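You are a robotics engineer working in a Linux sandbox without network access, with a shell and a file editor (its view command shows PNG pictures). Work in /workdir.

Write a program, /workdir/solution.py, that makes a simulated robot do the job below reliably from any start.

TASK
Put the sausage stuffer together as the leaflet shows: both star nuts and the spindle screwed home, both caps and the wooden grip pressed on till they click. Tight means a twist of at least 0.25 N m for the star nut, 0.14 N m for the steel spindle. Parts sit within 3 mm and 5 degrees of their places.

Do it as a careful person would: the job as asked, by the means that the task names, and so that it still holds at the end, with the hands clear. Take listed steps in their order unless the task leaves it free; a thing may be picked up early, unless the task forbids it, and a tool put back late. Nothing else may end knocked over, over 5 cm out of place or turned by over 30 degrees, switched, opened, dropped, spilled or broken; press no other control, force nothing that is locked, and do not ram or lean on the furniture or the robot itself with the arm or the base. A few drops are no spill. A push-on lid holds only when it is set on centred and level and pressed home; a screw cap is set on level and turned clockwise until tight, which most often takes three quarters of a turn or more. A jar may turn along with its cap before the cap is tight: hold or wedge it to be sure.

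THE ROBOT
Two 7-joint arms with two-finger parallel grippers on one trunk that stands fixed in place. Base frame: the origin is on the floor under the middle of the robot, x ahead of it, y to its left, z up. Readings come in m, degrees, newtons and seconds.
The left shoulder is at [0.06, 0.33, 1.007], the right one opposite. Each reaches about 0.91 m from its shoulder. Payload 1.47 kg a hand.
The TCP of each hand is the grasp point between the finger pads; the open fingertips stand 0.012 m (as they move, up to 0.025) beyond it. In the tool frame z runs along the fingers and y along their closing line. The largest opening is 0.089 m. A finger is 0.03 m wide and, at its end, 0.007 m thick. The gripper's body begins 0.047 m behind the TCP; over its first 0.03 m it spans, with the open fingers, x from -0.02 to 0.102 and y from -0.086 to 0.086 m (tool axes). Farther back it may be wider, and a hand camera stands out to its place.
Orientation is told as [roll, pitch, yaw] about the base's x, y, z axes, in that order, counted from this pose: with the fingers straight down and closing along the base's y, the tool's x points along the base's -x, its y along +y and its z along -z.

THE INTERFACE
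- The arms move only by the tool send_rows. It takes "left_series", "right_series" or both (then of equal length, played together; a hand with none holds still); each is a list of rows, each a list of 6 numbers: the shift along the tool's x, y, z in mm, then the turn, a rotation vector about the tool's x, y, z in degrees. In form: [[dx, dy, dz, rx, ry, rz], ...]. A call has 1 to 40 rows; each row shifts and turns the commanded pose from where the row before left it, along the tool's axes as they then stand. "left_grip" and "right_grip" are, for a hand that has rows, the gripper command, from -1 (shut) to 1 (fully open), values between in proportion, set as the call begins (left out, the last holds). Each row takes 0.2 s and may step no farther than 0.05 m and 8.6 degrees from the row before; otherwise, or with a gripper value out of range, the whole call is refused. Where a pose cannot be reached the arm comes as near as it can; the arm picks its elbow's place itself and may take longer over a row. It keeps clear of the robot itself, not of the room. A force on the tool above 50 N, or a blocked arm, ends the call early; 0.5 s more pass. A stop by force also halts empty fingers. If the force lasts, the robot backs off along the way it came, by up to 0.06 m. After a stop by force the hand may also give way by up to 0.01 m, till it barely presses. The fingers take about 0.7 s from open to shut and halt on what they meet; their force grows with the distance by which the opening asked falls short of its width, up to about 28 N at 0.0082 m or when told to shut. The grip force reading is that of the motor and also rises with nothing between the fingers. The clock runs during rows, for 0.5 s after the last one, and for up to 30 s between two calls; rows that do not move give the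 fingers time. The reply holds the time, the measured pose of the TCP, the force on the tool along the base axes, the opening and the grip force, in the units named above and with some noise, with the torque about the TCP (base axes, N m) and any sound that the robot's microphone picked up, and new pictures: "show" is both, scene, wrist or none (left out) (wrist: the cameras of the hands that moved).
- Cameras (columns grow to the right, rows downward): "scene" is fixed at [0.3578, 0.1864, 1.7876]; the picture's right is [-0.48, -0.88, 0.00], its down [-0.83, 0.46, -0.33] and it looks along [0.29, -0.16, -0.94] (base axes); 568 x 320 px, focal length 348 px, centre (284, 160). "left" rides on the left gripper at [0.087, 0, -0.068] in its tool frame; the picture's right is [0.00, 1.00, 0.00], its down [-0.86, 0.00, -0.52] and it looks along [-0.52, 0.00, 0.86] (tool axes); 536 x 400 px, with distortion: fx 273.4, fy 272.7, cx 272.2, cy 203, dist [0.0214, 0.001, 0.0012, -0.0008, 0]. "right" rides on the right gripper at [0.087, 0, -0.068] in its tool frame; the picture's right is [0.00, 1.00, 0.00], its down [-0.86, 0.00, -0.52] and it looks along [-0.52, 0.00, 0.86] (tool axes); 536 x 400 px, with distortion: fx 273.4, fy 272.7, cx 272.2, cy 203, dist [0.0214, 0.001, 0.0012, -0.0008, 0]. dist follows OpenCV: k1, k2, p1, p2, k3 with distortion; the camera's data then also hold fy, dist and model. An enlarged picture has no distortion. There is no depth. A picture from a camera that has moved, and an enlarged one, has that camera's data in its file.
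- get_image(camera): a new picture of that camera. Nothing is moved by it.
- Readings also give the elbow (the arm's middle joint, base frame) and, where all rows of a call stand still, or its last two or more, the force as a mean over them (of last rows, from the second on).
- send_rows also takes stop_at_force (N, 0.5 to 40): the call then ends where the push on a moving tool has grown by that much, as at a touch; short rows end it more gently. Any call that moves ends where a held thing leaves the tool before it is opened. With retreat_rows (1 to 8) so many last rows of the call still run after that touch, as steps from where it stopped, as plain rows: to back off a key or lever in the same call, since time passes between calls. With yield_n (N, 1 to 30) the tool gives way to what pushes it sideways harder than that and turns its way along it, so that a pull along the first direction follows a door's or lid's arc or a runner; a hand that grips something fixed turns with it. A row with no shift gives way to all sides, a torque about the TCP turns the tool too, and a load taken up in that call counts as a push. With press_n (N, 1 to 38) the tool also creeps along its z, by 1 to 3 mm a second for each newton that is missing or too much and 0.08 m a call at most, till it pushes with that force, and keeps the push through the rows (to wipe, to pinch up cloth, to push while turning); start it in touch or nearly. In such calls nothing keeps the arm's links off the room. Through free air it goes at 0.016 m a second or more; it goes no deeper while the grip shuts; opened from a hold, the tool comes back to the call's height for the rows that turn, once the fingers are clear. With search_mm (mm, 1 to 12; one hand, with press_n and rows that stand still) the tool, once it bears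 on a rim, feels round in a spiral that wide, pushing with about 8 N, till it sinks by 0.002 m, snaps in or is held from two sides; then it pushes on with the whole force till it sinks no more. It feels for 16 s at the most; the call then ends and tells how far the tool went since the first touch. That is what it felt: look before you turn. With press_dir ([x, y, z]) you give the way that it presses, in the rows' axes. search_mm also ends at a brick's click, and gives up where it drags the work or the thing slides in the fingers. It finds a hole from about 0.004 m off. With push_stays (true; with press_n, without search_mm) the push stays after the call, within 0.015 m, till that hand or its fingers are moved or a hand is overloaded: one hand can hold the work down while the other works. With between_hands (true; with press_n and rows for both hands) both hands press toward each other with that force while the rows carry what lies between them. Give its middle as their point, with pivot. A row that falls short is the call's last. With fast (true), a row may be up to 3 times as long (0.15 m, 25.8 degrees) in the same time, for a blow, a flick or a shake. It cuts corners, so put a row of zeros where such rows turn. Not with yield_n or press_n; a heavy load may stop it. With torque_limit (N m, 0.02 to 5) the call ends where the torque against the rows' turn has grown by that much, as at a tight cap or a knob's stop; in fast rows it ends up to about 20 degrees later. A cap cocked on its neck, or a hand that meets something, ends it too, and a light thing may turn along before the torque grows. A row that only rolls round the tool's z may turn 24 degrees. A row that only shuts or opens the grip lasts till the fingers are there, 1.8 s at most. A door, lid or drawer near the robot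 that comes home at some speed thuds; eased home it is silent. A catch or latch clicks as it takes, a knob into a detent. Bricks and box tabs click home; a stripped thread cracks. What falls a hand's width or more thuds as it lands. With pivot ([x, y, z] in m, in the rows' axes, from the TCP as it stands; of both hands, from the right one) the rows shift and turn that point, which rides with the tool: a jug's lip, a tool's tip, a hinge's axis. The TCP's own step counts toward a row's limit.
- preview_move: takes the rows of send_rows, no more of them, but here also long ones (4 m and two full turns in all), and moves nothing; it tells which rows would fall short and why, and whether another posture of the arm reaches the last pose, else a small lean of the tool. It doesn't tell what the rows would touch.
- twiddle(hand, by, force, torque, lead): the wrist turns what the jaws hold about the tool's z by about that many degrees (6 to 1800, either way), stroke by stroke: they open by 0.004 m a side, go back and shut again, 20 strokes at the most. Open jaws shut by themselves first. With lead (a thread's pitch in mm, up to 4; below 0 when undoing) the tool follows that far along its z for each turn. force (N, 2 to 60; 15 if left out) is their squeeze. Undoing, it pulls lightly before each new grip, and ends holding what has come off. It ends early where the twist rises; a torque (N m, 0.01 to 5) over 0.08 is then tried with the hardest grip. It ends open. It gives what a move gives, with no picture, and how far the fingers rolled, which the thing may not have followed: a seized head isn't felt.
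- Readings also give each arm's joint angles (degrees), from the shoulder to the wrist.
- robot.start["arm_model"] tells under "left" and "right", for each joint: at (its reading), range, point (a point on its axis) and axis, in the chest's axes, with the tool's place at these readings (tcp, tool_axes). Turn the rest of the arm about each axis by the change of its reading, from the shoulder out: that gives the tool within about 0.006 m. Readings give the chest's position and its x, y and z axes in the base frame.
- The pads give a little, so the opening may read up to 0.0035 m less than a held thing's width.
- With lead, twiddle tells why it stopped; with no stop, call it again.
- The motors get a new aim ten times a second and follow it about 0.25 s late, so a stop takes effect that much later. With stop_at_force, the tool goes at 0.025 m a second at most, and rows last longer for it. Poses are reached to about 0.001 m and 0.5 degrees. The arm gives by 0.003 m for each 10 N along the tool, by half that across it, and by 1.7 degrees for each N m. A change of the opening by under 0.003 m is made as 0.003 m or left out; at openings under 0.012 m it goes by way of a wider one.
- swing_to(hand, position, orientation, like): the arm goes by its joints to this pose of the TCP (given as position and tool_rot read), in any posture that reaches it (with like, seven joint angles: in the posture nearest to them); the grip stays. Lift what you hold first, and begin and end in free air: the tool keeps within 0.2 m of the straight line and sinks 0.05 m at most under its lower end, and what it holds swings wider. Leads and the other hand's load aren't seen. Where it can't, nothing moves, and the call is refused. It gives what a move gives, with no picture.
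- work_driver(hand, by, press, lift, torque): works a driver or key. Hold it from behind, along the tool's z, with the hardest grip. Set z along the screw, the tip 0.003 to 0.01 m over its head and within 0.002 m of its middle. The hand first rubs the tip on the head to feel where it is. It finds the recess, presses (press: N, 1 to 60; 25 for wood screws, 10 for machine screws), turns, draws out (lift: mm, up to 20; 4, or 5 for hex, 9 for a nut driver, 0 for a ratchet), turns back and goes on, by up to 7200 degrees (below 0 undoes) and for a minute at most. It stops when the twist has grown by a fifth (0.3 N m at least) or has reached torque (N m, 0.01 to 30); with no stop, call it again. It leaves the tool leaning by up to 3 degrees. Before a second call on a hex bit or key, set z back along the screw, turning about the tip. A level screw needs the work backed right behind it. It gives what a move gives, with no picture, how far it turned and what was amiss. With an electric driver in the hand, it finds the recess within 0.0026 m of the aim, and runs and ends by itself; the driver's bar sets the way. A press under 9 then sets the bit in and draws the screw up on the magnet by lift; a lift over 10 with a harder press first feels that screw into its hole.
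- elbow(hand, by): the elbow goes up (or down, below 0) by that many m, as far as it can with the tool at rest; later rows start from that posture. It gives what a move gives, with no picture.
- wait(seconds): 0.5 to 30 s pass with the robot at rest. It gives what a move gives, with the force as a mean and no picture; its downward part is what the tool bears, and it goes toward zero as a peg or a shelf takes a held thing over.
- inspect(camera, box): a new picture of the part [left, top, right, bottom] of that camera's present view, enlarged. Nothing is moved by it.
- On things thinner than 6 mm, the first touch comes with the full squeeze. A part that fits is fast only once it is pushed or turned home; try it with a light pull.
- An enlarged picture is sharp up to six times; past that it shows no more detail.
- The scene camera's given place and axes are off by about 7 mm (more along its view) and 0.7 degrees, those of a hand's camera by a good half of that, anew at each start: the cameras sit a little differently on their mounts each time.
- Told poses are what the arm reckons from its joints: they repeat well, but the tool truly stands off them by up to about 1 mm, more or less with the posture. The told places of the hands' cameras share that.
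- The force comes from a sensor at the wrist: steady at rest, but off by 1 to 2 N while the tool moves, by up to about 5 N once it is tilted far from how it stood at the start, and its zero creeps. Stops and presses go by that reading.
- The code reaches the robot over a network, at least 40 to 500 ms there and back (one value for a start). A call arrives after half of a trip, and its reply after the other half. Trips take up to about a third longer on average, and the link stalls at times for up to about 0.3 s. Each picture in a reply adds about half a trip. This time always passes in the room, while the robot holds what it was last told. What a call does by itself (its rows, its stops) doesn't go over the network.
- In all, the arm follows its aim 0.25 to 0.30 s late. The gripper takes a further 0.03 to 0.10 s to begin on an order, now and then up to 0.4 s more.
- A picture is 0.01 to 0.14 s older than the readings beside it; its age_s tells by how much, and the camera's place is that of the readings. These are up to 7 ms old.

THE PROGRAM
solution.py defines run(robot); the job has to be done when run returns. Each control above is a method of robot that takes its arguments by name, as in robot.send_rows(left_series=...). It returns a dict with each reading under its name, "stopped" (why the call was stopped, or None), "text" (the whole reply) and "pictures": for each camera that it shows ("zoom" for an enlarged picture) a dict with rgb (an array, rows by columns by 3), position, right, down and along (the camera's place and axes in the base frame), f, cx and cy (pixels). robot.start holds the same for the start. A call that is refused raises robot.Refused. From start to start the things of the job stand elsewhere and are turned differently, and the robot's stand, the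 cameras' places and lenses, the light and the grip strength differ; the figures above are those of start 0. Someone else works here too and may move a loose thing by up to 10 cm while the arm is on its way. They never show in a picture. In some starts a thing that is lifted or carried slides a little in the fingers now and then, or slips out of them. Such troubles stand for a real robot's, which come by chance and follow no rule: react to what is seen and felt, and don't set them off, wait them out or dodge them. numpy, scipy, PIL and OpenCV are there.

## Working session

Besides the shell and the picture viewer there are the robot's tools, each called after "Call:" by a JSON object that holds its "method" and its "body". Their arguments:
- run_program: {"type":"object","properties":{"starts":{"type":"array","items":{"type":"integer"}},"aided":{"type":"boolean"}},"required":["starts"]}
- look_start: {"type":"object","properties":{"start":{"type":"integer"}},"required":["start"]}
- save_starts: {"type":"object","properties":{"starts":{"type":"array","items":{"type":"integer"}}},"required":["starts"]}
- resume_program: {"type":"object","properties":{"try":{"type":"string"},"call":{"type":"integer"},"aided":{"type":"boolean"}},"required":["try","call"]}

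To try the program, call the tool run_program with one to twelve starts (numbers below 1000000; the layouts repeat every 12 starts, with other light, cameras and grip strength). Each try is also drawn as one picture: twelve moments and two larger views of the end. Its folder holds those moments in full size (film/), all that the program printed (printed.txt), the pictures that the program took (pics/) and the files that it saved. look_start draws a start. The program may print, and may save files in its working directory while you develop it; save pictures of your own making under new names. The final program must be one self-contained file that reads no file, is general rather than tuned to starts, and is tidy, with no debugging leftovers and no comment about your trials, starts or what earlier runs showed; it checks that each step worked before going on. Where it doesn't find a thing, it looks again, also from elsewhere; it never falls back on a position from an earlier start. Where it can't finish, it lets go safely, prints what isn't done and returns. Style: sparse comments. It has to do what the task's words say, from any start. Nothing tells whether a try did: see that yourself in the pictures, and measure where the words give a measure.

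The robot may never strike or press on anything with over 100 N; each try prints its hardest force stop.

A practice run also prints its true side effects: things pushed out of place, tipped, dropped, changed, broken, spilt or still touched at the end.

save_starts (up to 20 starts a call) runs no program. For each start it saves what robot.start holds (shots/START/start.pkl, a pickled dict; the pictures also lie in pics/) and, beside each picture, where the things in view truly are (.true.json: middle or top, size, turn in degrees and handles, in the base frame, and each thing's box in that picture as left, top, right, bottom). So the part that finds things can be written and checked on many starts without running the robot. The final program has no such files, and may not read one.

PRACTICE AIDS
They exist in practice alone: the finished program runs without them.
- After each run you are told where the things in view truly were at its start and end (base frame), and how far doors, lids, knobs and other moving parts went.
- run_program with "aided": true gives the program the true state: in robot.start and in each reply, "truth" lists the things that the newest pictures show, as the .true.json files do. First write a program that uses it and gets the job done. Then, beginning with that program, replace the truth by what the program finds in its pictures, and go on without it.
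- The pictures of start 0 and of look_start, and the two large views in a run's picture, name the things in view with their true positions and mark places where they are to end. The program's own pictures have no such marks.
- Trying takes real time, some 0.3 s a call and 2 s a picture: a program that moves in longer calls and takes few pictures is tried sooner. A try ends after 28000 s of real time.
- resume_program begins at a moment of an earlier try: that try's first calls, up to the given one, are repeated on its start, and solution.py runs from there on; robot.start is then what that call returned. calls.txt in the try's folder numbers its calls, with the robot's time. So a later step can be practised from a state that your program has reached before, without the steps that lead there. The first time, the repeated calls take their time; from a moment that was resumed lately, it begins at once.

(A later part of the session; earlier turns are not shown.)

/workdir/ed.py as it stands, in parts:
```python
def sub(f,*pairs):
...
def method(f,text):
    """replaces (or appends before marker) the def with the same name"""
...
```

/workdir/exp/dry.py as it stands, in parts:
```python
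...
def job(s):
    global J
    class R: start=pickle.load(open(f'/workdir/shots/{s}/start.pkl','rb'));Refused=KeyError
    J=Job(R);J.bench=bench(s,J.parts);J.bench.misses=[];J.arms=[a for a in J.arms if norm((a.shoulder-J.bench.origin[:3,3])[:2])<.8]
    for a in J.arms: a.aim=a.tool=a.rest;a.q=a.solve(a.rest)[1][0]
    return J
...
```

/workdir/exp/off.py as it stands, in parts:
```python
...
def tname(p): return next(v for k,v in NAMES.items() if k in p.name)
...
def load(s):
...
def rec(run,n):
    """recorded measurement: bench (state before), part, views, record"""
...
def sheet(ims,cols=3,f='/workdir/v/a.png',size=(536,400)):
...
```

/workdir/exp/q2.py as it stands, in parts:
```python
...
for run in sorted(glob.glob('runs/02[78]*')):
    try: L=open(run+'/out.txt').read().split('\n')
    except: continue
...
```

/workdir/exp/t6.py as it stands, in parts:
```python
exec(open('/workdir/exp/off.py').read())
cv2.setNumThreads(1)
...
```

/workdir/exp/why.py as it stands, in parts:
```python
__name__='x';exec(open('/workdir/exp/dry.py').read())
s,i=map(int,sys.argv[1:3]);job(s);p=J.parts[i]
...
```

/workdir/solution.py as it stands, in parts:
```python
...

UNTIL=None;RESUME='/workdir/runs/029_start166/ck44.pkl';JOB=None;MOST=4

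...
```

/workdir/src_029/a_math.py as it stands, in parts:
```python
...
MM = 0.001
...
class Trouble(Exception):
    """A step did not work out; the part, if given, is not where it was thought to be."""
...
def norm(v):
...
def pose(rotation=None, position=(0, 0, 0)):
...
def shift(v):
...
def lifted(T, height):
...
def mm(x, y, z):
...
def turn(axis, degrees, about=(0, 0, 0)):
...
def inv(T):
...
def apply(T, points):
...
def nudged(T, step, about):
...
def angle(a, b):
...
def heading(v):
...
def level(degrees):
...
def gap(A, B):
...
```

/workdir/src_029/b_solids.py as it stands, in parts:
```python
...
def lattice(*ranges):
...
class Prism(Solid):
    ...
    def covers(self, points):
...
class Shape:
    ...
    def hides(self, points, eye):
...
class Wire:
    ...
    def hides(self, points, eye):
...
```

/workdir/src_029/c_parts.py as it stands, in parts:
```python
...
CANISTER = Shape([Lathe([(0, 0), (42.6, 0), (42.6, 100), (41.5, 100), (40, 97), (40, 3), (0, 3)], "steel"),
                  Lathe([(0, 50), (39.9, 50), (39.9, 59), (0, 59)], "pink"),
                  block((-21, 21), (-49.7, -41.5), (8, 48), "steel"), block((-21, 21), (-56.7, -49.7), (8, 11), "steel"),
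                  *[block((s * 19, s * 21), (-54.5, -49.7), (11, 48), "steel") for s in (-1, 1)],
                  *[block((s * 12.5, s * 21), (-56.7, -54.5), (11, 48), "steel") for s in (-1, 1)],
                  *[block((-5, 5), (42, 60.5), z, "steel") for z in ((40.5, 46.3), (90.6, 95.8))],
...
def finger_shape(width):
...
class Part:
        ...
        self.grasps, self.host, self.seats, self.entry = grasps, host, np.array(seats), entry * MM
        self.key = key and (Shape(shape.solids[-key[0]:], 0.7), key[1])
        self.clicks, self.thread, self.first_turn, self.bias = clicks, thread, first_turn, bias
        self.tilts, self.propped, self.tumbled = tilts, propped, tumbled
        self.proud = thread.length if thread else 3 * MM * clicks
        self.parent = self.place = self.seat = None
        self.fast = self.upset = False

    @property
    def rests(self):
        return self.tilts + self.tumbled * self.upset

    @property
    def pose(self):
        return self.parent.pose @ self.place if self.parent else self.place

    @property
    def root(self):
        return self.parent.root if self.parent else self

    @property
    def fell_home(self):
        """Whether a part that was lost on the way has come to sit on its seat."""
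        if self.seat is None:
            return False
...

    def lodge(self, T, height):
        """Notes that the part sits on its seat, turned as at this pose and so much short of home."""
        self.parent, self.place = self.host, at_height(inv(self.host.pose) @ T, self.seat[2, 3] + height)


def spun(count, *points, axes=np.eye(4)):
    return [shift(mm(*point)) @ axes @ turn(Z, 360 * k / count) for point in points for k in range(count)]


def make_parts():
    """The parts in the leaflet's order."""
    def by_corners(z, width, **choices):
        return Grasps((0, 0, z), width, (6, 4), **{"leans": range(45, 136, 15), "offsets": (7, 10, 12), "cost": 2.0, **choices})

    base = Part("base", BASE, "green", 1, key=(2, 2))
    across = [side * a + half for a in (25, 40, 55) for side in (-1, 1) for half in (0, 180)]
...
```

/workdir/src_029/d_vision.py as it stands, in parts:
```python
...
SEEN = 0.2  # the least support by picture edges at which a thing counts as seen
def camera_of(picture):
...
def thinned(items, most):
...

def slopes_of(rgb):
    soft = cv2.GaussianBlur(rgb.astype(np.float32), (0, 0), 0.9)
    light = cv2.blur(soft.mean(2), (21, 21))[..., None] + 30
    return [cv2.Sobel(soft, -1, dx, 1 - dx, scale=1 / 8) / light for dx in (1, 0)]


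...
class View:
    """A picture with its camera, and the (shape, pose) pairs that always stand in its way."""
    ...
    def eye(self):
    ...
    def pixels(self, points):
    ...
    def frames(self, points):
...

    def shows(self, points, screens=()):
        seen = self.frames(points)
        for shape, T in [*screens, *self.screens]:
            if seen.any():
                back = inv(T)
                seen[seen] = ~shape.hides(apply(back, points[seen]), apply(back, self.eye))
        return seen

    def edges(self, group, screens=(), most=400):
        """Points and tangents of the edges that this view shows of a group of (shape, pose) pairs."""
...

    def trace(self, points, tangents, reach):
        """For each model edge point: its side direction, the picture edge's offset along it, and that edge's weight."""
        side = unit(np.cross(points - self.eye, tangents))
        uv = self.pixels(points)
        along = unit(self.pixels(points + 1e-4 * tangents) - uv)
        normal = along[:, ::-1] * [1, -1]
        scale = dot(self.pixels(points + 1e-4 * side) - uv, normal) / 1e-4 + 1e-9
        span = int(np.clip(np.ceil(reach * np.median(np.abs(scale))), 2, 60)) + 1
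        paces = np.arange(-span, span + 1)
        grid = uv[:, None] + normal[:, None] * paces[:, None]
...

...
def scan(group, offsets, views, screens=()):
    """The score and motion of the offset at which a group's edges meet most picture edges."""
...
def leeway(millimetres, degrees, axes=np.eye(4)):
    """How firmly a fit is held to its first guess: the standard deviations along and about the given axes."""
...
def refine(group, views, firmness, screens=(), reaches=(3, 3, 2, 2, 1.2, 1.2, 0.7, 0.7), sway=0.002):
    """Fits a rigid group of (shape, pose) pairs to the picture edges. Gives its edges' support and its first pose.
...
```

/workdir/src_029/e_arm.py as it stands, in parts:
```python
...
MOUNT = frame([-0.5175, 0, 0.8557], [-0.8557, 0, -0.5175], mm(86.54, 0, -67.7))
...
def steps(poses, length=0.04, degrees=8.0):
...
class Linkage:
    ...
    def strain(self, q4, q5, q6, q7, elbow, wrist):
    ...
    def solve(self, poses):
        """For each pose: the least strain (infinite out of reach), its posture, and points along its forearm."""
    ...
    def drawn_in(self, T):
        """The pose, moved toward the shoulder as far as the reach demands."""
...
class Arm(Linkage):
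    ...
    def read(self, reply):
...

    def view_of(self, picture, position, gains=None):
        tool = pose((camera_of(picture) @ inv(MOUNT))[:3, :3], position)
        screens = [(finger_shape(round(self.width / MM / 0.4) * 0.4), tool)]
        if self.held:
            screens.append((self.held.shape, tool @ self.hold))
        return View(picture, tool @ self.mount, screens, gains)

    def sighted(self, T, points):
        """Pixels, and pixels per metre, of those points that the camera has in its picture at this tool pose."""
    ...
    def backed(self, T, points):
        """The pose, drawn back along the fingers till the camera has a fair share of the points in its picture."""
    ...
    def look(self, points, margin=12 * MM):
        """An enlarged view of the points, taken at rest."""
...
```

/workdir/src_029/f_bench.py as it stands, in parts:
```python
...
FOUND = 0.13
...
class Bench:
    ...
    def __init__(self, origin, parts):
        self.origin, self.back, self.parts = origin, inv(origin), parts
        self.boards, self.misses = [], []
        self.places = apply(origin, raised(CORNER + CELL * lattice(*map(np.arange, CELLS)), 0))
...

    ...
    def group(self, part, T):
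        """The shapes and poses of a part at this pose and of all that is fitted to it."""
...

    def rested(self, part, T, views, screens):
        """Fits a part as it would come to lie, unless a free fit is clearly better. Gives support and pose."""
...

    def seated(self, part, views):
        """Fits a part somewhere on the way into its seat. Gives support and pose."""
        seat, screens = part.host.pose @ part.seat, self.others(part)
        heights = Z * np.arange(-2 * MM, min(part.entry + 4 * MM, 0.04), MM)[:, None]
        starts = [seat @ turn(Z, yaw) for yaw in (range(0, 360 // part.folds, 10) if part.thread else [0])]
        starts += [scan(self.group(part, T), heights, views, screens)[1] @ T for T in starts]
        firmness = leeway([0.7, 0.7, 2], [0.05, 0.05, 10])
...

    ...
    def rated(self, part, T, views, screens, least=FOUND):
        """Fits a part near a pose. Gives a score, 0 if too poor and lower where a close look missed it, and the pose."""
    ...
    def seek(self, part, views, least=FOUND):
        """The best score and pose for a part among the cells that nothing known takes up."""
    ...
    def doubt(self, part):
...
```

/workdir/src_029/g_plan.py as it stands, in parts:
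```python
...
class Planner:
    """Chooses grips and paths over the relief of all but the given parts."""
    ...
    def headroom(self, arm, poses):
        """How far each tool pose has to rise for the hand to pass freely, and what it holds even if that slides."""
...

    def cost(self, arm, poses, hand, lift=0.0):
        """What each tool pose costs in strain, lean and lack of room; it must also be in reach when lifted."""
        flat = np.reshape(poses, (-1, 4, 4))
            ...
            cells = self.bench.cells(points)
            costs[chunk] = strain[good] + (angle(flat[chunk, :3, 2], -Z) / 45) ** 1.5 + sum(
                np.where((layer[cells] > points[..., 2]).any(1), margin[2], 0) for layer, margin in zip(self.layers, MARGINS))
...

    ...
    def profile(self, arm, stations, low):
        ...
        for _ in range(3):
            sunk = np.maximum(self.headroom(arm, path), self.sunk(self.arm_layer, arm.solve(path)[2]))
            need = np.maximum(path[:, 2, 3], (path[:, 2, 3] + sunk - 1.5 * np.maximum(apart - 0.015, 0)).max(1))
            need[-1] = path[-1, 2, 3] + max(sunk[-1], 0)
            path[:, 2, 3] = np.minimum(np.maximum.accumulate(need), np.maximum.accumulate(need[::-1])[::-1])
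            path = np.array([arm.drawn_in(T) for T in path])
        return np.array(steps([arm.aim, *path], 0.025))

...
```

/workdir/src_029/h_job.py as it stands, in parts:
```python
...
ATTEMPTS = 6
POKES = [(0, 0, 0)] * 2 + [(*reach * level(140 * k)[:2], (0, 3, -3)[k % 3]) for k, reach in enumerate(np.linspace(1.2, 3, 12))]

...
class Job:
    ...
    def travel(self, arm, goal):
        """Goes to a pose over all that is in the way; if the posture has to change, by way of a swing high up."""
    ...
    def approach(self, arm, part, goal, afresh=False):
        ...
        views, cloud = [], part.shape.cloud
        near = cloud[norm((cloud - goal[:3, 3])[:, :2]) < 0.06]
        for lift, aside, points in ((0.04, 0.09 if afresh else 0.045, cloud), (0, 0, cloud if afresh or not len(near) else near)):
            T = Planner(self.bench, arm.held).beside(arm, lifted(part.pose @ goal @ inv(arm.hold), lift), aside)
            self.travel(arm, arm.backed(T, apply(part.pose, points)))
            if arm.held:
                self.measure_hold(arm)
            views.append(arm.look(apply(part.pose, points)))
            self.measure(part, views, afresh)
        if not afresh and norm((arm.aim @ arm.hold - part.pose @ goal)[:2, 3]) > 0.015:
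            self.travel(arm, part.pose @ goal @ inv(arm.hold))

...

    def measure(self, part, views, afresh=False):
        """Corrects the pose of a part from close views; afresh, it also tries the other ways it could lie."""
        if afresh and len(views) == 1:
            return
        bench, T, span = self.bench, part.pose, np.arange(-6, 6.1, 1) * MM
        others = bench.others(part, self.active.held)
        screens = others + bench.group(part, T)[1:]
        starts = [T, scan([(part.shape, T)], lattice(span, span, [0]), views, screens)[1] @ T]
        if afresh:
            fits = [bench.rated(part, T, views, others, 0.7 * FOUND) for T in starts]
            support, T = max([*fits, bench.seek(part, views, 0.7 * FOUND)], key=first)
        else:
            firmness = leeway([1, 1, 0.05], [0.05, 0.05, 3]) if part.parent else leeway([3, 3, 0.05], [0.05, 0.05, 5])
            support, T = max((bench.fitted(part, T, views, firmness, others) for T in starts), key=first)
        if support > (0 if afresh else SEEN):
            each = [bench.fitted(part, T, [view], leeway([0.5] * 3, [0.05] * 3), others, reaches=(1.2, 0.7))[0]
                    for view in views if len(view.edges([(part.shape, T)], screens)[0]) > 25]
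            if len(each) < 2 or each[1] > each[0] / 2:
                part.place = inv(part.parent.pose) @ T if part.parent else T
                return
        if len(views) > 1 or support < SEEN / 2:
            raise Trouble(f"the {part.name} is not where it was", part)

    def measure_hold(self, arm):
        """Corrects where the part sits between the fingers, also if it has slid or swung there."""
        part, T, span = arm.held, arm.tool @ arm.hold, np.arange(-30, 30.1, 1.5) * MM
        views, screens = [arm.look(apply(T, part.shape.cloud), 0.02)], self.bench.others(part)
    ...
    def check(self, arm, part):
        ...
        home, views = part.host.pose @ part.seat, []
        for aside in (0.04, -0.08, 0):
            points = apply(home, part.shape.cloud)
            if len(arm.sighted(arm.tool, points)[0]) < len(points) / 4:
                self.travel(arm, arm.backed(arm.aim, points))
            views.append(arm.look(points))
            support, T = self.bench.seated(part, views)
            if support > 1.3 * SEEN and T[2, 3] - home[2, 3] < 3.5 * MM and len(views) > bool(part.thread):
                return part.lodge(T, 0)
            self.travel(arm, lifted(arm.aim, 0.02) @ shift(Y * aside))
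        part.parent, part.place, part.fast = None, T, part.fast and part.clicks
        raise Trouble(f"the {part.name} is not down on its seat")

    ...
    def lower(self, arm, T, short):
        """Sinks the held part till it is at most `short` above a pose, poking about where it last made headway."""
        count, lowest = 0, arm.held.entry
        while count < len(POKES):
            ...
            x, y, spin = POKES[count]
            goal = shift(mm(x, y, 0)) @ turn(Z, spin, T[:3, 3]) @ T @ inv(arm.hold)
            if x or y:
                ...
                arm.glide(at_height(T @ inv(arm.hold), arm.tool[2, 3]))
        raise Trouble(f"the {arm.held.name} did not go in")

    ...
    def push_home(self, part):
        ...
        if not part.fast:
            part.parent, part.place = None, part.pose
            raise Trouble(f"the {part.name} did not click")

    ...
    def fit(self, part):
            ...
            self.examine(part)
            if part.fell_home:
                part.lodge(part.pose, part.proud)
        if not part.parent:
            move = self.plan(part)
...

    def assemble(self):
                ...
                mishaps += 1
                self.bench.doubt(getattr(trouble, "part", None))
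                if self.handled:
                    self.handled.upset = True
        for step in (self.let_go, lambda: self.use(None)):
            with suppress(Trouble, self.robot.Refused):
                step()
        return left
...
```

View /workdir/v/a.png

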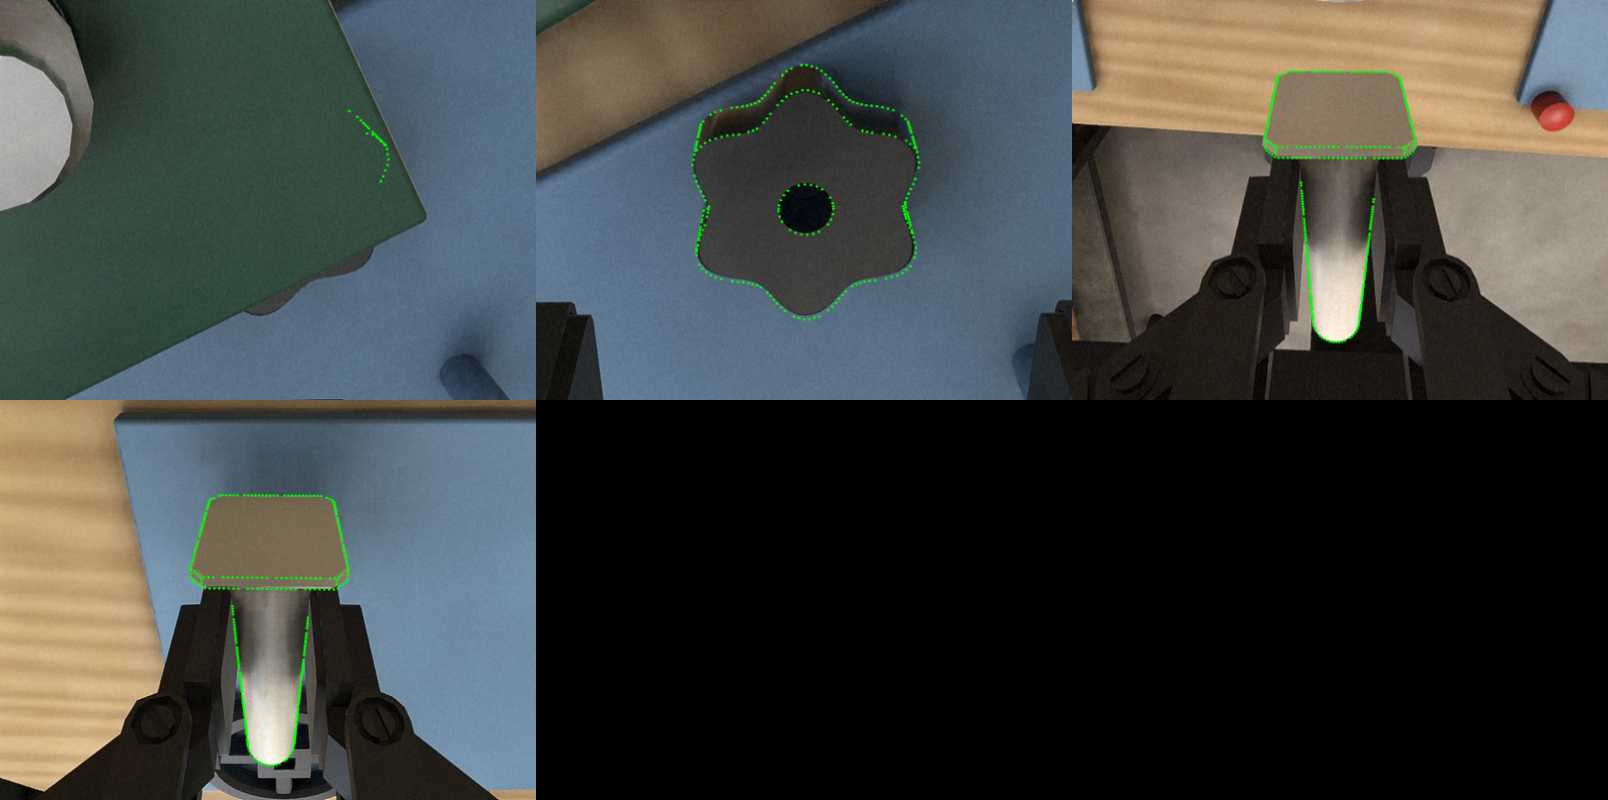

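```bash
cd /workdir && export OMP_NUM_THREADS=1 OPENBLAS_NUM_THREADS=1; cat > /tmp/a.py <<'E'
exec(open('/workdir/exp/off.py').read())
import re
b,p,vs,d=rec('029_start166',73);print('nut now',p.pose[:3,3])
ims=[]
for run in sorted(glob.glob('runs/02[789]*')):
    t=open(run+'/out.txt').read()
    m=re.search(r'see canister r(\d+) (.*)\n== ck \d+ insert nozzle.*\n(?:  hold.*\n)* lower calls \d+ (\d+) off \[(.*)\]',t)
    if not m: continue
    d=pickle.load(open(glob.glob(f'{run}/r{int(m[1]):03d}*')[0],'rb'));T=d['after']['places'][0][1]@d['after']['places'][1][1]
    print(run[5:],m[3],np.array(m[4].split(),float)@T[:3,:3],m[2][-16:],round(heading((d['before']['places'][0][1]@d['before']['places'][1][1])[:3,0]),1))
for run,n in (('029_start166',19),('029_start165',14),('029_start167',18)):
    b,p,vs,d=rec(run,n);p.place=d['after']['places'][1][1]
    for v in vs:
        c=v.pixels(apply(p.pose,mm(0,-48,44)));r=v.f*.032/norm(v.eye-apply(p.pose,mm(0,-48,44)));k=200/r
        im=cv2.warpAffine(v.rgb[:,:,::-1],np.c_[k*np.eye(2),k*(r-c)],(400,400),flags=cv2.INTER_CUBIC)
        for x,y in (v.pixels(v.edges([(p.shape,p.pose)],[],2000)[0])-c+r)*k: cv2.circle(im,(int(x*8),int(y*8)),6,(0,255,0),-1,cv2.LINE_AA,3)
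        ims.append(im)
sheet(ims[::2]+ims[1::2],3,size=(400,400))
E
python3 /tmp/a.py
```

```text
nut now [ 0.66 -0.1   0.73]
029_start159 7 [ 1.69  0.17 -1.1 ] .0/0 yaw 56.3/59 56.5
029_start162 1 [-0.79  0.66 -0.  ] .0/0 yaw 10.7/10 10.5
029_start164 1 [-0.55  1.52 -1.3 ] /0 yaw -88.1/-88 -88.3
029_start165 18 [ 1.2   0.29 -1.1 ] /0 yaw -89.6/-90 -89.7
029_start166 22 [-0.64 -0.45 -1.5 ] /0 yaw -85.7/-88 -85.7
029_start167 3 [ 0.88  0.69 -1.8 ] .0/0 yaw 62.4/62 62.9
```

View /workdir/v/a.png

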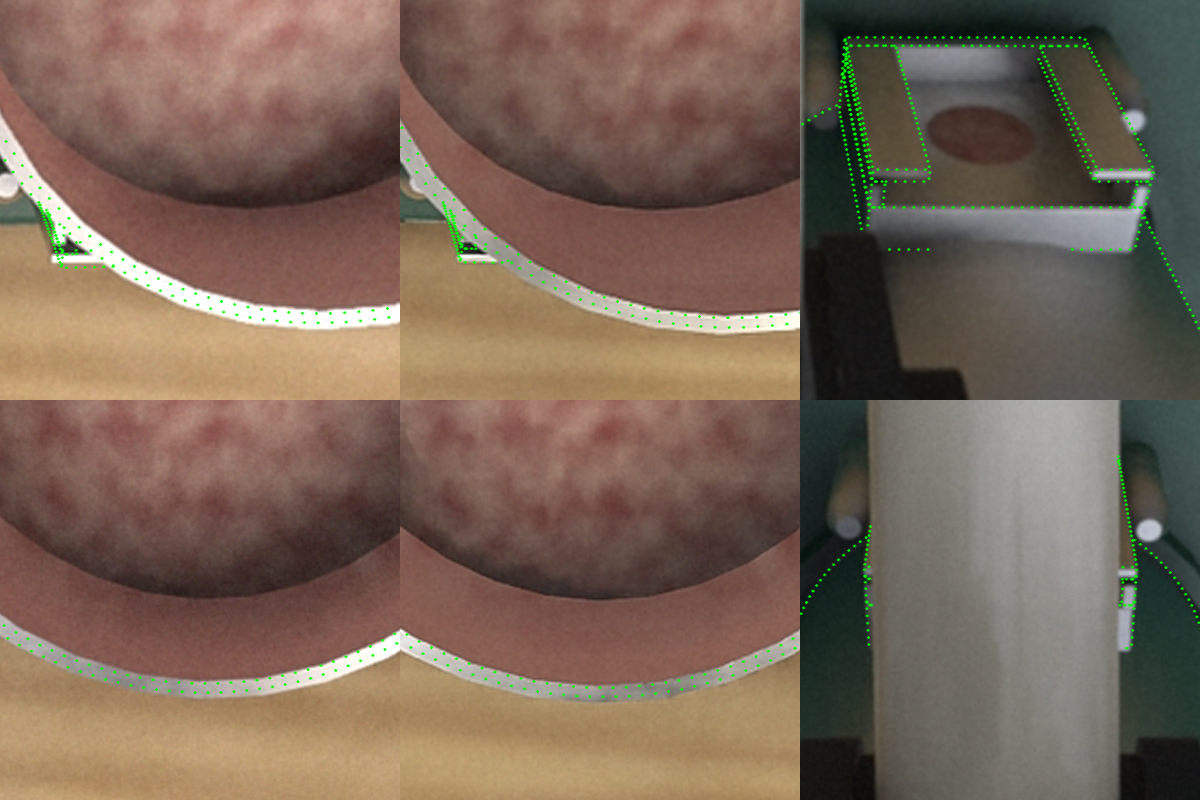

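```bash
cd /workdir && export OMP_NUM_THREADS=1 OPENBLAS_NUM_THREADS=1 && python3 - <<'E'
from ed import *
sub('src/d_vision.py','''def slopes_of(rgb):''','''def unscreened(points, eye, screens):
    seen = np.ones(len(points), bool)
    for shape, T in screens:
        if seen.any():
            back = inv(T)
            seen[seen] = ~shape.hides(apply(back, points[seen]), apply(back, eye))
    return seen


def slopes_of(rgb):''')
method('src/d_vision.py','''
    def shows(self, points, screens=()):
        seen = self.frames(points)
        seen[seen] = unscreened(points[seen], self.eye, [*screens, *self.screens])
        return seen
''')
sub('src/d_vision.py','''    def trace(self''','''    def covers(self, group, screens):
        return len(self.edges(group, screens)[0]) > 25

    def trace(self''')
method('src/e_arm.py','''
    def view_of(self, picture, position, gains=None):
        tool = pose((camera_of(picture) @ inv(MOUNT))[:3, :3], position)
        return View(picture, tool @ self.mount, self.screens(tool), gains)
''')
sub('src/e_arm.py','''    def view_of(''','''    def screens(self, T):
        fingers = [(finger_shape(round(self.width / MM / 0.4) * 0.4), T)]
        return fingers + [(self.held.shape, T @ self.hold)] if self.held else fingers

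    def view_of(''')
sub('src/c_parts.py','''    @property
    def fell_home(self):
        """Whether a part that was lost on the way has come to sit on its seat."""
        if self.seat is None:
            return False
        lean, offset = (self.pose - self.host.pose @ self.seat)[:3, 2:].T
        return norm(lean) < 0.07 and norm(offset[:2]) < 3 * MM and offset[2] < self.proud + 3 * MM

''','')
method('src/c_parts.py','''
    def lodge(self, T, height):
        """Notes that the part sits on its seat, turned as at this pose and so much short of home."""
        spin = heading((inv(self.host.pose @ self.seat) @ T)[:3, 0])
        self.parent, self.place = self.host, lifted(self.seat, height) @ turn(Z, spin)

    def lodge_if_seated(self):
        if self.seat is not None:
            lean, offset = (self.pose - self.host.pose @ self.seat)[:3, 2:].T
            if norm(lean) < 0.07 and norm(offset[:2]) < 4.5 * MM and offset[2] < self.proud + 3 * MM:
                self.lodge(self.pose, np.clip(offset[2], 0, self.proud))

    def dislodge(self):
        self.parent, self.place, self.fast = None, self.pose, self.fast and self.clicks
''')
sub('src/f_bench.py','self.boards, self.misses = [], []','self.boards, self.misses, self.snags = [], [], []',
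'''        heights = Z * np.arange(-2 * MM, min(part.entry + 4 * MM, 0.04), MM)[:, None]
''','''        offsets = lattice(range(-4, 5), range(-4, 5), np.arange(-2, min(part.entry / MM + 4, 40))) * MM
''','scan(self.group(part, T), heights, views','scan(self.group(part, T), offsets, views',
'''    def rested(self''','''    def registered(self, root, views, screens):
        """The support and the level shift with which a part and all that is fitted to it best meet the views."""
        rough = scan(self.group(root, root.place), lattice(range(-6, 7), range(-6, 7), [0]) * MM, views, screens)[1]
        support, T = max((refine(self.group(root, T), views, leeway([3, 3, 0.01], [0.002] * 3), screens)
                          for T in (root.place, rough @ root.place)), key=first)
        return support, T @ inv(root.place)

    def rested(self''')
method('src/g_plan.py','''
    def beside(self, arm, T, distance, focus):
        """A tool pose so far or more to one side of this one, where the hand can stay low and sees the focus."""
        ways, screens = lattice([0, 180, 40, -40, 140, -140], [distance, distance + 0.035]), self.bench.others(arm.held)
        poses = np.array([shift(away * level(heading(T[:3, 1]) + bearing)) @ T for bearing, away in ways])
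        lifts = np.maximum(self.headroom(arm, poses), 0)
        costs = 3 * np.maximum(lifts, 0.02) + norm((poses - arm.aim)[:, :2, 3]) + ways[:, 1] * (2 + (ways[:, 0] % 180 > 0))
        for i, (side, lift) in enumerate(zip(poses, lifts)):
            side, above = arm.drawn_in(lifted(side, lift)), lifted(side, max(lift, 0.1))
            seen = unscreened(focus, (side @ MOUNT)[:3, 3], screens + arm.screens(side))
            costs[i] += 2 * gap(arm.drawn_in(above), above)[0] - 0.4 * seen.mean()
        return poses[costs.argmin()]
''')
sub('src/g_plan.py','''            costs[chunk] = strain[good] + (angle(flat[chunk, :3, 2], -Z) / 45) ** 1.5 + sum(''',
'''            costs[chunk] = strain[good] + self.awkwardness(flat[chunk]) + sum(''',
'''    def cost(self, arm''','''    def awkwardness(self, poses):
        """What tool poses cost for their lean, for a camera that looks up from below, and for having failed before."""
        costs = (angle(poses[:, :3, 2], -Z) / 45) ** 1.5 + np.maximum(angle(poses[:, :3, :3] @ MOUNT[:3, 3], Z) - 95, 0) / 4
        for snag in self.bench.snags:
            costs += 1.5 * np.exp(-np.square((poses - snag) / [0.7, 0.7, 0.7, 0.12]).sum((1, 2)))
        return costs

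    def cost(self, arm''','"""What each tool pose costs in strain, lean and lack of room;','"""What each tool pose costs in strain, awkwardness and lack of room;',
'''            sunk = np.maximum(self.headroom(arm, path), self.sunk(self.arm_layer, arm.solve(path)[2]))
''','''            reached = np.array([arm.drawn_in(T) for T in path])
            sunk = np.maximum(self.headroom(arm, reached), self.sunk(self.arm_layer, arm.solve(reached)[2]))
''','''            path = np.array([arm.drawn_in(T) for T in path])
        return np.array(steps([arm.aim, *path], 0.025))''','''        return np.array(steps([arm.aim, *map(arm.drawn_in, steps([arm.aim, *path], 0.025))]))''')
sub('src/h_job.py','''POKES = [(0, 0, 0)] * 2 + [(*reach * level(140 * k)[:2], (0, 3, -3)[k % 3]) for k, reach in enumerate(np.linspace(1.2, 3, 12))]''',
'''# Offsets at which to feel for a seat: along the host's x and y, and round the seat at the part's rim, in mm.
POKES = [(0, 0, 0), (0, 0, 0), (0, 1, 0), (0, -1, 0), (1.2, 0, 1.5), (-1.2, 0, -1.5), (0.6, 2, 0), (-0.6, -2, 0),
         *((*reach * level(140 * k)[:2], (0, 2, -2)[k % 3]) for k, reach in enumerate(np.linspace(1.5, 3.2, 12)))]''',
'''            goal = shift(mm(x, y, 0)) @ turn(Z, spin, T[:3, 3]) @ T @ inv(arm.hold)''',
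'''            poke = np.r_[part.host.pose[:3, :3] @ mm(x, y, 0), Z * spin * MM / part.shape.radius]
            goal = nudged(T, poke, T[:3, 3]) @ inv(arm.hold)''','count, lowest = 0, arm.held.entry','part, count, lowest = arm.held, 0, arm.held.entry',
'f"the {arm.held.name} did not go in"','f"the {part.name} did not go in"',
'''        near = cloud[norm((cloud - goal[:3, 3])[:, :2]) < 0.06]
        for lift, aside, points in ((0.04, 0.09 if afresh else 0.045, cloud), (0, 0, cloud if afresh or not len(near) else near)):
            T = Planner(self.bench, arm.held).beside(arm, lifted(part.pose @ goal @ inv(arm.hold), lift), aside)
            self.travel(arm, arm.backed(T, apply(part.pose, points)))
            if arm.held:
                self.measure_hold(arm)
            views.append(arm.look(apply(part.pose, points)))
            self.measure(part, views, afresh)
''','''        offsets = (cloud - goal[:3, 3]) @ part.pose[:3, :3].T
        aside = norm(offsets[:, :2]) - norm(offsets[:, :2]).min()
        focus = cloud[np.argsort(np.abs(offsets[:, 2]) + (offsets[:, 2] > -0.025 * (part.shape is CANISTER)) + (aside > 0.022))[:20]]
        for points in (cloud, cloud if afresh else cloud[aside < 0.06]):
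            T = part.pose @ goal @ inv(arm.hold)
            if not views:
                T = Planner(self.bench, arm.held).beside(arm, lifted(T, 0.04), 0.09 if afresh else 0.045, focus)
            self.travel(arm, arm.backed(T, apply(part.pose, points)))
            if arm.held:
                self.measure_hold(arm)
            views.append(arm.look(apply(part.pose, points)))
            self.measure(part, views, afresh)
''',
'''        offsets = (cloud - goal[:3, 3]) @ part.pose[:3, :3].T
        aside = norm(offsets[:, :2]) - norm(offsets[:, :2]).min()
        focus = cloud[np.argsort(np.abs(offsets[:, 2]) + (offsets[:, 2] > -0.025 * (part.shape is CANISTER)) + (aside > 0.022))[:20]]
        for points in (cloud, cloud if afresh else cloud[aside < 0.06]):
''','''        aside = norm((cloud - goal[:3, 3]) @ part.pose[:2, :3].T)
        for points in (cloud, cloud if afresh else cloud[aside < aside.min() + 0.06]):
''','''                T = Planner(self.bench, arm.held).beside(arm, lifted(T, 0.04), 0.09 if afresh else 0.045, focus)
''','''                focus = part.top_under((part.pose @ goal)[:3, 3])
                T = Planner(self.bench, arm.held).beside(arm, lifted(T, 0.04), 0.09 if afresh else 0.045, focus)
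''',
'''            support, T = self.bench.seated(part, views)
            if support > 1.3 * SEEN and T[2, 3] - home[2, 3] < 3.5 * MM and len(views) > bool(part.thread):
                return part.lodge(T, 0)
            self.travel(arm, lifted(arm.aim, 0.02) @ shift(Y * aside))
        part.parent, part.place, part.fast = None, T, part.fast and part.clicks
''','''            if aside:
                support, T = self.bench.seated(part, views)
                if support > 1.3 * SEEN and T[2, 3] - home[2, 3] < 3.5 * MM:
                    return part.lodge(T, 0)
''','''        for aside in (0.04, -0.08, 0):
            points = apply(home, part.shape.cloud)
            if len(arm.sighted(arm.tool, points)[0]) < len(points) / 4:
                self.travel(arm, arm.backed(arm.aim, points))
''','''        points = apply(home, part.shape.cloud)
        for aside in (0, 0.04, -0.08):
            self.travel(arm, arm.backed(lifted(arm.aim, abs(aside) / 2) @ shift(Y * aside), points))
''','''            part.parent, part.place = None, part.pose
            raise Trouble(f"the {part.name} did not click")''','''            raise Trouble(f"the {part.name} did not click")''',
'''            if part.fell_home:
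                part.lodge(part.pose, part.proud)
''','''            part.lodge_if_seated()
''','''                self.bench.doubt(getattr(trouble, "part", None))
                if self.handled:
                    self.handled.upset = True
''','''                self.bench.doubt(getattr(trouble, "part", None))
                left[0].dislodge()
                if self.handled:
                    self.handled.upset = True
                    self.bench.snags.append(self.active.tool)
''')
method('src/h_job.py','''
    def measure(self, part, views, afresh=False):
        """Corrects the pose of a part, and of what it is fitted to; afresh, it also tries the other ways it could lie."""
        bench, root, held = self.bench, part.root, self.active.held
        others = bench.others(part, held)
        clear = [view for view in views if view.covers([(part.shape, part.pose)], bench.others(held))]
        if len(views) == 1 and (afresh or not clear):
            return
        whole, motion = bench.registered(root, views, bench.others(root, held))
        if afresh:
            support, T = max(bench.rated(part, motion @ part.pose, views, others, 0.7 * FOUND),
                             bench.seek(part, views, 0.7 * FOUND), key=first)
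        else:
            firmness = leeway([0.7, 0.7, 0.05], [0.05, 0.05, 3]) if part.parent else leeway([3, 3, 0.05], [0.05, 0.05, 5])
            support, T = bench.fitted(part, motion @ part.pose, views, firmness, others)
        each = [bench.fitted(part, T, [view], leeway([0.5] * 3, [0.05] * 3), others, reaches=(1.2, 0.7))[0]
                for view in clear if support]
        if support <= (0 if afresh else SEEN) or (each and each[-1] < each[0] / 2):
            if len(views) == 1 and support > SEEN / 2:
                return
            if not (held and part.parent and whole > 2 * SEEN):
                raise Trouble(f"the {part.name} is not where it was", part)
            T = motion @ part.pose
        root.place = motion @ root.place
        part.place = inv(part.parent.pose) @ T if part.parent else T
''')
sub('exp/dry.py','J.bench.misses=[];','J.bench.misses=[];J.bench.snags=[];')
E
python3 build.py
cat > exp/rm.py <<'E'
"""re-run recorded measurements/checks with the present code: rm.py run-prefix..."""
exec(open('/workdir/exp/off.py').read())
cv2.setNumThreads(1)
import types
for pre in sys.argv[1:]:
  for run in sorted(glob.glob(f'runs/{pre}*')):
    out=[];t=time.time()
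    for f in sorted(glob.glob(run+'/r*_see.pkl')+glob.glob(run+'/r*_over.pkl')):
        b,p,vs,d=rec(0,os.path.abspath(f));n=os.path.basename(f)[1:4]
        def e(T):
            c=apply(T,p.shape.middle);return min((c-u['centre'] for u in d['truth'] if u['name']==tname(p)),key=norm,default=c*0)*1e3
        if 'over' in f:
            if len(vs)>1: s,T=b.seated(p,vs);out.append(f'{n}{p.name[:4]}:o{s:.2f},{(T-p.host.pose@p.seat)[2,3]*1e3:.1f}')
            continue
        if not(p.parent or any(q.parent is p for q in b.parts)): continue
        j=types.SimpleNamespace(bench=b,active=types.SimpleNamespace(held=d['held']))
        try: Job.measure(j,p,vs);T=p.pose
        except Trouble: out.append(f'{n}{p.name[:4]}:TROUBLE');continue
        for q,(fitted,S) in zip(b.parts,d['after']['places']): q.place=S
        out.append(f'{n}{p.name[:4]}:{norm(e(p.pose)):.1f}>{norm(e(T)):.1f}')
    print(run[5:],*out,f'{time.time()-t:.0f}s',flush=True)
E
(python3 exp/rm.py 029_start159 029_start162 029_start164 & python3 exp/rm.py 029_start165 029_start166 029_start167; wait)
```

```text
NO ATTR part top_under 1522
2011 lines
029_start165 014cani:1.0>0.7 029pist:0.4>0.3 030pist:1.0>1.0 034cani:1.2>1.2 041base:1.6>1.6 048base:1.0>1.0 055base:1.1>1.0 062base:1.0>1.0 063star:0.6>0.6 064star:o0.60,-0.6 070base:1.2>1.2 071star:0.7>0.7 072star:o0.59,0.1 078cros:0.5>0.5 079spin:0.7>0.8 080spin:o0.51,-0.6 086spin:0.8>0.9 093spin:0.8>0.8 100hand:1.5>1.5 18s
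029_start159 014cani:1.7>1.3 015nozz:o0.59,-2.2 028pist:0.9>0.9 029pist:0.8>0.8 033cani:1.5>1.4 040base:1.2>1.2 047base:1.2>1.2 054base:0.7>0.7 061base:0.9>0.8 062star:0.9>1.0 063star:o0.59,0.0 069base:1.0>1.0 070star:1.0>0.9 071star:o0.58,-0.2 077cros:1.0>1.1 078spin:1.4>1.2 079spin:o0.52,0.9 085spin:1.4>1.6 092spin:7.7>13.1 100spin:9.3>11.8 110spin:3.0>2.6 114red :TROUBLE 117red :TROUBLE 20s
029_start166 019cani:2.2>1.8 021nozz:o0.62,-2.8 034pist:1.8>1.7 035pist:0.7>0.7 039cani:2.0>2.0 046base:2.3>2.3 053base:2.1>2.1 060base:1.4>1.4 067base:1.6>1.6 068star:0.8>0.8 069star:o0.55,-1.0 078base:1.6>1.6 079star:0.9>0.9 080star:o0.62,-0.3 086cros:1.2>1.2 087spin:1.4>1.5 088spin:o0.51,0.3 094spin:1.2>1.6 101spin:1.2>1.1 108hand:1.7>1.9 18s
029_start162 014cani:1.4>1.4 028pist:0.9>0.8 029pist:0.9>0.9 033cani:0.9>0.9 040base:0.8>0.8 047base:0.9>0.9 054base:0.8>0.9 061base:0.7>0.7 062star:0.9>1.0 063star:o0.67,-0.4 069base:0.9>0.8 070star:0.6>0.6 071star:o0.53,0.3 077cros:0.4>0.4 078spin:0.8>1.0 079spin:o0.53,0.3 085spin:0.9>1.0 092spin:0.4>0.4 099hand:1.2>1.2 17s
029_start164 019cani:2.4>2.2 033pist:1.0>1.7 034pist:1.4>1.4 038cani:1.8>1.8 045base:3.1>2.3 046tube:o0.55,1.0 4s
029_start167 018cani:1.6>2.2 032pist:0.6>0.5 033pist:0.4>0.4 037cani:0.9>1.0 044base:2.0>1.9 051base:2.2>2.2 058base:1.1>1.1 065base:1.3>1.2 066star:1.0>1.1 067star:o0.53,-1.5 073base:1.3>1.3 074star:0.8>0.8 075star:o0.59,-1.2 099cros:2.4>2.4 100spin:1.0>0.9 101spin:o0.49,-0.5 107spin:1.7>1.9 114spin:1.3>1.4 121hand:1.7>1.7 17s
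```

```bash
cd /workdir && export OMP_NUM_THREADS=1 OPENBLAS_NUM_THREADS=1 && (python3 exp/dry.py 0 1 2 3 4 5 > /tmp/d1.txt 2>&1 & python3 exp/dry.py 6 7 8 9 10 11 > /tmp/d2.txt 2>&1; wait); cat /tmp/d1.txt /tmp/d2.txt
```

```text
Traceback (most recent call last):
  File "/workdir/exp/dry.py", line 60, in <module>
    J.assemble();print(arg,*LOG,f"|| sim {S['rows']*.2:.0f}s cpu {time.time()-t:.0f}s",flush=True)
    ~~~~~~~~~~^^
  File "/workdir/src/h_job.py", line 457, in assemble
    self.fit(left[0])
    ~~~~~~~~^^^^^^^^^
  File "/workdir/exp/dry.py", line 35, in <lambda>
    old=getattr(cls,name);setattr(cls,name,lambda *a,**k:f(old,*a,**k))
                                                         ~^^^^^^^^^^^^
  File "/workdir/exp/dry.py", line 42, in _f
    try: old(j,p)
         ~~~^^^^^
  File "/workdir/src/h_job.py", line 436, in fit
    self.examine(part)
    ~~~~~~~~~~~~^^^^^^
  File "/workdir/src/h_job.py", line 141, in examine
    self.approach(arm, part, inv(part.pose) @ self.vantage(arm, spot, 0, 0.19 + part.shape.radius / 2), afresh=True)
    ~~~~~~~~~~~~~^^^^^^^^^^^^^^^^^^^^^^^^^^^^^^^^^^^^^^^^^^^^^^^^^^^^^^^^^^^^^^^^^^^^^^^^^^^^^^^^^^^^^^^^^^^^^^^^^^^
  File "/workdir/src/h_job.py", line 126, in approach
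    focus = part.top_under((part.pose @ goal)[:3, 3])
            ^^^^^^^^^^^^^^
AttributeError: 'Part' object has no attribute 'top_under'
Traceback (most recent call last):
  File "/workdir/exp/dry.py", line 60, in <module>
    J.assemble();print(arg,*LOG,f"|| sim {S['rows']*.2:.0f}s cpu {time.time()-t:.0f}s",flush=True)
    ~~~~~~~~~~^^
  File "/workdir/src/h_job.py", line 457, in assemble
    self.fit(left[0])
    ~~~~~~~~^^^^^^^^^
  File "/workdir/exp/dry.py", line 35, in <lambda>
    old=getattr(cls,name);setattr(cls,name,lambda *a,**k:f(old,*a,**k))
                                                         ~^^^^^^^^^^^^
  File "/workdir/exp/dry.py", line 42, in _f
    try: old(j,p)
         ~~~^^^^^
  File "/workdir/src/h_job.py", line 436, in fit
    self.examine(part)
    ~~~~~~~~~~~~^^^^^^
  File "/workdir/src/h_job.py", line 141, in examine
    self.approach(arm, part, inv(part.pose) @ self.vantage(arm, spot, 0, 0.19 + part.shape.radius / 2), afresh=True)
    ~~~~~~~~~~~~~^^^^^^^^^^^^^^^^^^^^^^^^^^^^^^^^^^^^^^^^^^^^^^^^^^^^^^^^^^^^^^^^^^^^^^^^^^^^^^^^^^^^^^^^^^^^^^^^^^^
  File "/workdir/src/h_job.py", line 126, in approach
    focus = part.top_under((part.pose @ goal)[:3, 3])
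            ^^^^^^^^^^^^^^
AttributeError: 'Part' object has no attribute 'top_under'
```

```bash
cd /workdir && export OMP_NUM_THREADS=1 OPENBLAS_NUM_THREADS=1 && python3 - <<'E'
from ed import *
sub('src/c_parts.py','''    def lodge(self''','''    def top_under(self, spot):
        """A few points on the highest face of the part that lies under a spot, or nearest to that."""
        skin = self.shape.skin
        points = apply(self.pose, skin[skin[:, 1] @ self.pose[2, :3] > 0.5, 0]) + MM * Z
        aside = norm((points - spot)[:, :2]) + (points[:, 2] > spot[2])
        points = points[aside < aside.min() + 0.012]
        return thinned(points[points[:, 2] > points[:, 2].max() - 3 * MM], 20)

    def lodge(self''')
E
python3 build.py; (python3 exp/dry.py 0 1 2 3 4 5 > /tmp/d1.txt 2>&1 & python3 exp/dry.py 6 7 8 9 10 11 > /tmp/d2.txt 2>&1; wait); tail -n 12 /tmp/d1.txt /tmp/d2.txt
```

```text
2019 lines
==> /tmp/d1.txt <==
0 |cani l3.3 t15 in15 |nozz l2.7 t21 in15 |vent r0.2 t9 set0 r2.3 t15 in15 |pist r2.8 t30 in30 |tube r2.0 t30 in30 |tube r5.1 t40 in40 |cros l1.9 t20 in20 |star l1.1 t10 in10 l2.0 t20 x19 |star r1.5 t20 in20 r1.3 t20 x36 |spin r4.9 t22 in60 l4.2 t30 x36 |hand l0.4 t10 in10 |red  l6.9 t10 in80 |wood swing r1.5 t30 in30 || sim 1286s cpu 57s
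1 |cani l0.1 t0 in0 |nozz l3.7 t14 set21 l0.7 t6 in0 |vent l0.0 t0 set0 r4.6 t15 in15 |pist l1.0 t0 in0 |tube swing l2.0 t30 in30 |tube r2.0 t30 in30 |cros l1.7 t20 in20 |star l0.1 t0 swing in0 l0.5 t0 x13 |star l1.7 t13 in10 l1.8 t20 x19 |spin r5.3 t7 in75 l3.2 t15 swing x19 |hand l0.2 t10 in10 |red  l1.5 t10 in10 |wood l0.8 t15 in15 || sim 1209s cpu 74s
2 |cani l2.8 t15 in15 |nozz l0.7 t6 in1 |vent l0.1 t9 set0 r1.4 t0 in0 |pist l2.3 t30 in30 |tube r3.1 t40 in40 |tube l2.0 t30 in30 |cros l1.7 t20 in20 |star l1.3 t20 in20 l2.3 t30 x19 |star l2.5 t30 swing in30 l2.2 t30 x36 |spin r6.0 t8 in75 l5.2 t30 swing x19 |hand l0.4 t10 in10 |red  l2.4 t20 in20 |wood l0.7 t15 in15 || sim 1295s cpu 49s
3 |cani l0.1 t0 in0 |nozz l0.9 t0 swing in0 |vent l0.2 t0 set0 l2.4 t15 in15 |pist l0.8 t0 in0 |tube l1.4 t0 in0 |tube l1.5 t0 in0 |cros l0.3 t0 swing in0 |star l0.0 t0 in0 l0.4 t0 x10 |star l0.1 t0 in0 l0.4 t0 x10 |spin l2.1 t15 in15 l2.7 t0 x10 |hand l0.4 t0 in0 |red  l4.8 t10 in80 |wood l0.3 t0 in0 || sim 1004s cpu 75s
4 |cani l0.0 t0 in0 |nozz l0.4 t0 in0 |vent l0.0 t0 set0 r3.5 t0 l1.6 t0 in0 |pist l1.4 t0 in0 |tube r1.7 t10 in10 |tube r2.0 t30 in30 |cros r1.2 t10 in10 |star l0.0 t0 in0 l0.3 t0 x10 |star l0.8 t10 in10 l2.3 t30 x19 |spin r5.1 t16 swing in60 l2.8 t0 x10 |hand l0.0 t0 in0 |red  l1.5 t10 in10 |wood l0.7 t15 in15 || sim 1154s cpu 66s
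5 |cani r3.3 t15 in15 |nozz r6.2 t38 set39 r0.8 t6 in0 |vent r0.0 t0 set0 r1.7 t0 in0 |pist r0.6 t0 in0 |tube r1.5 t0 in0 |tube r1.5 t0 in0 |cros r0.6 t0 in0 |star r0.7 t10 in10 r0.3 t0 x10 |star r5.2 t37 in40 r0.3 t0 swing x10 |spin r6.1 t52 in30 r2.7 t0 x10 |hand r1.0 t20 in20 |red  r0.6 t0 swing in0 |wood swing r1.5 t30 in30 || sim 1021s cpu 74s

==> /tmp/d2.txt <==
6 |cani l0.0 t0 in0 |nozz l1.7 t9 in15 |vent l0.0 t0 set0 r1.9 t15 in15 |pist l0.6 t0 in0 |tube r1.7 t10 in10 |tube l2.0 t30 in30 |cros l1.7 t20 in20 |star l1.5 t13 in10 l0.3 t0 x10 |star r3.4 t40 in40 l1.3 t20 x19 |spin r5.1 t16 in60 l2.8 t0 x10 |hand l0.0 t0 in0 |red  r2.4 t20 in20 |wood r0.7 t15 in15 || sim 1140s cpu 68s
7 |cani l0.2 t5 in5 |nozz l4.9 t5 in15 |vent l0.0 t0 set0 r1.5 t0 in0 |pist l1.8 t10 in10 |tube r2.0 t30 in30 |tube l2.0 t30 in30 |cros l1.3 t10 in10 |star l0.6 t10 in10 l1.3 t20 x19 |star r1.4 t20 in20 l1.6 t20 swing x19 |spin r6.0 t23 in60 l4.0 t15 x19 |hand l0.2 t10 in10 |red  r5.3 t10 in80 |wood l1.4 t30 in30 || sim 1237s cpu 61s
8 |cani l0.0 t0 in0 |nozz l5.0 t16 in15 |vent l0.0 t0 set0 r1.7 t0 in0 |pist l0.7 t0 in0 |tube l2.0 t30 in30 |tube l3.2 t40 in40 |cros l1.7 t20 in20 |star swing l0.6 t10 in10 l0.4 t0 x10 |star l1.5 t12 in10 l0.6 t10 x19 |spin r12.8 t8 set11 r5.0 t22 in60 l2.5 t0 x13 (54s) |hand l0.0 t0 in0 |red  l1.9 t10 in10 |wood r1.0 t15 in15 || sim 1261s cpu 105s
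9 |cani l0.1 t0 in0 |nozz l0.9 t0 in0 |vent l0.0 t0 set0 r1.8 t15 in15 |pist l0.7 t0 in0 |tube r2.0 t30 in30 |tube l2.0 t30 in30 |cros r2.6 t30 in30 |star swing l0.8 t3 in0 l0.5 t0 x10 |star l0.6 t10 in10 l1.5 t20 x19 |spin r6.5 t7 in90 l3.1 t15 x19 |hand l0.1 t0 in0 |red  swing l2.3 t20 in20 |wood r1.9 t30 in30 || sim 1187s cpu 54s
10 |cani l0.0 t0 in0 |nozz l0.4 t0 in0 |vent l0.0 t0 set0 r2.2 t15 in15 |pist l1.0 t0 in0 |tube r2.0 t30 in30 |tube l3.2 t40 in40 |cros l1.7 t20 in20 |star r1.0 t10 in10 l0.7 t10 x19 |star l0.0 t0 in0 l0.4 t0 x10 |spin r5.6 t16 swing in60 l2.6 t0 x13 |hand l0.0 t0 in0 |red  l0.7 t0 in0 |wood r1.2 t15 in15 || sim 1196s cpu 64s
11 |cani l0.2 t0 in0 |nozz l3.4 t21 in15 |vent l0.8 t20 set20 swing l1.5 t0 in0 |pist l0.7 t0 in0 |tube l1.4 t0 in0 |tube l1.6 t0 in0 |cros swing l0.3 t0 in0 |star l0.0 t0 in0 l0.3 t0 x10 |star l0.1 t0 in0 l0.5 t0 x10 |spin l6.3 t8 swing in90 l2.7 t0 x10 |hand l0.4 t10 in10 |red  l0.6 t0 in0 |wood l0.3 t0 in0 || sim 1007s cpu 79s
```

```bash
cd /workdir && python3 build.py most=6 && cp -r src src_031
```

```text
2019 lines
```

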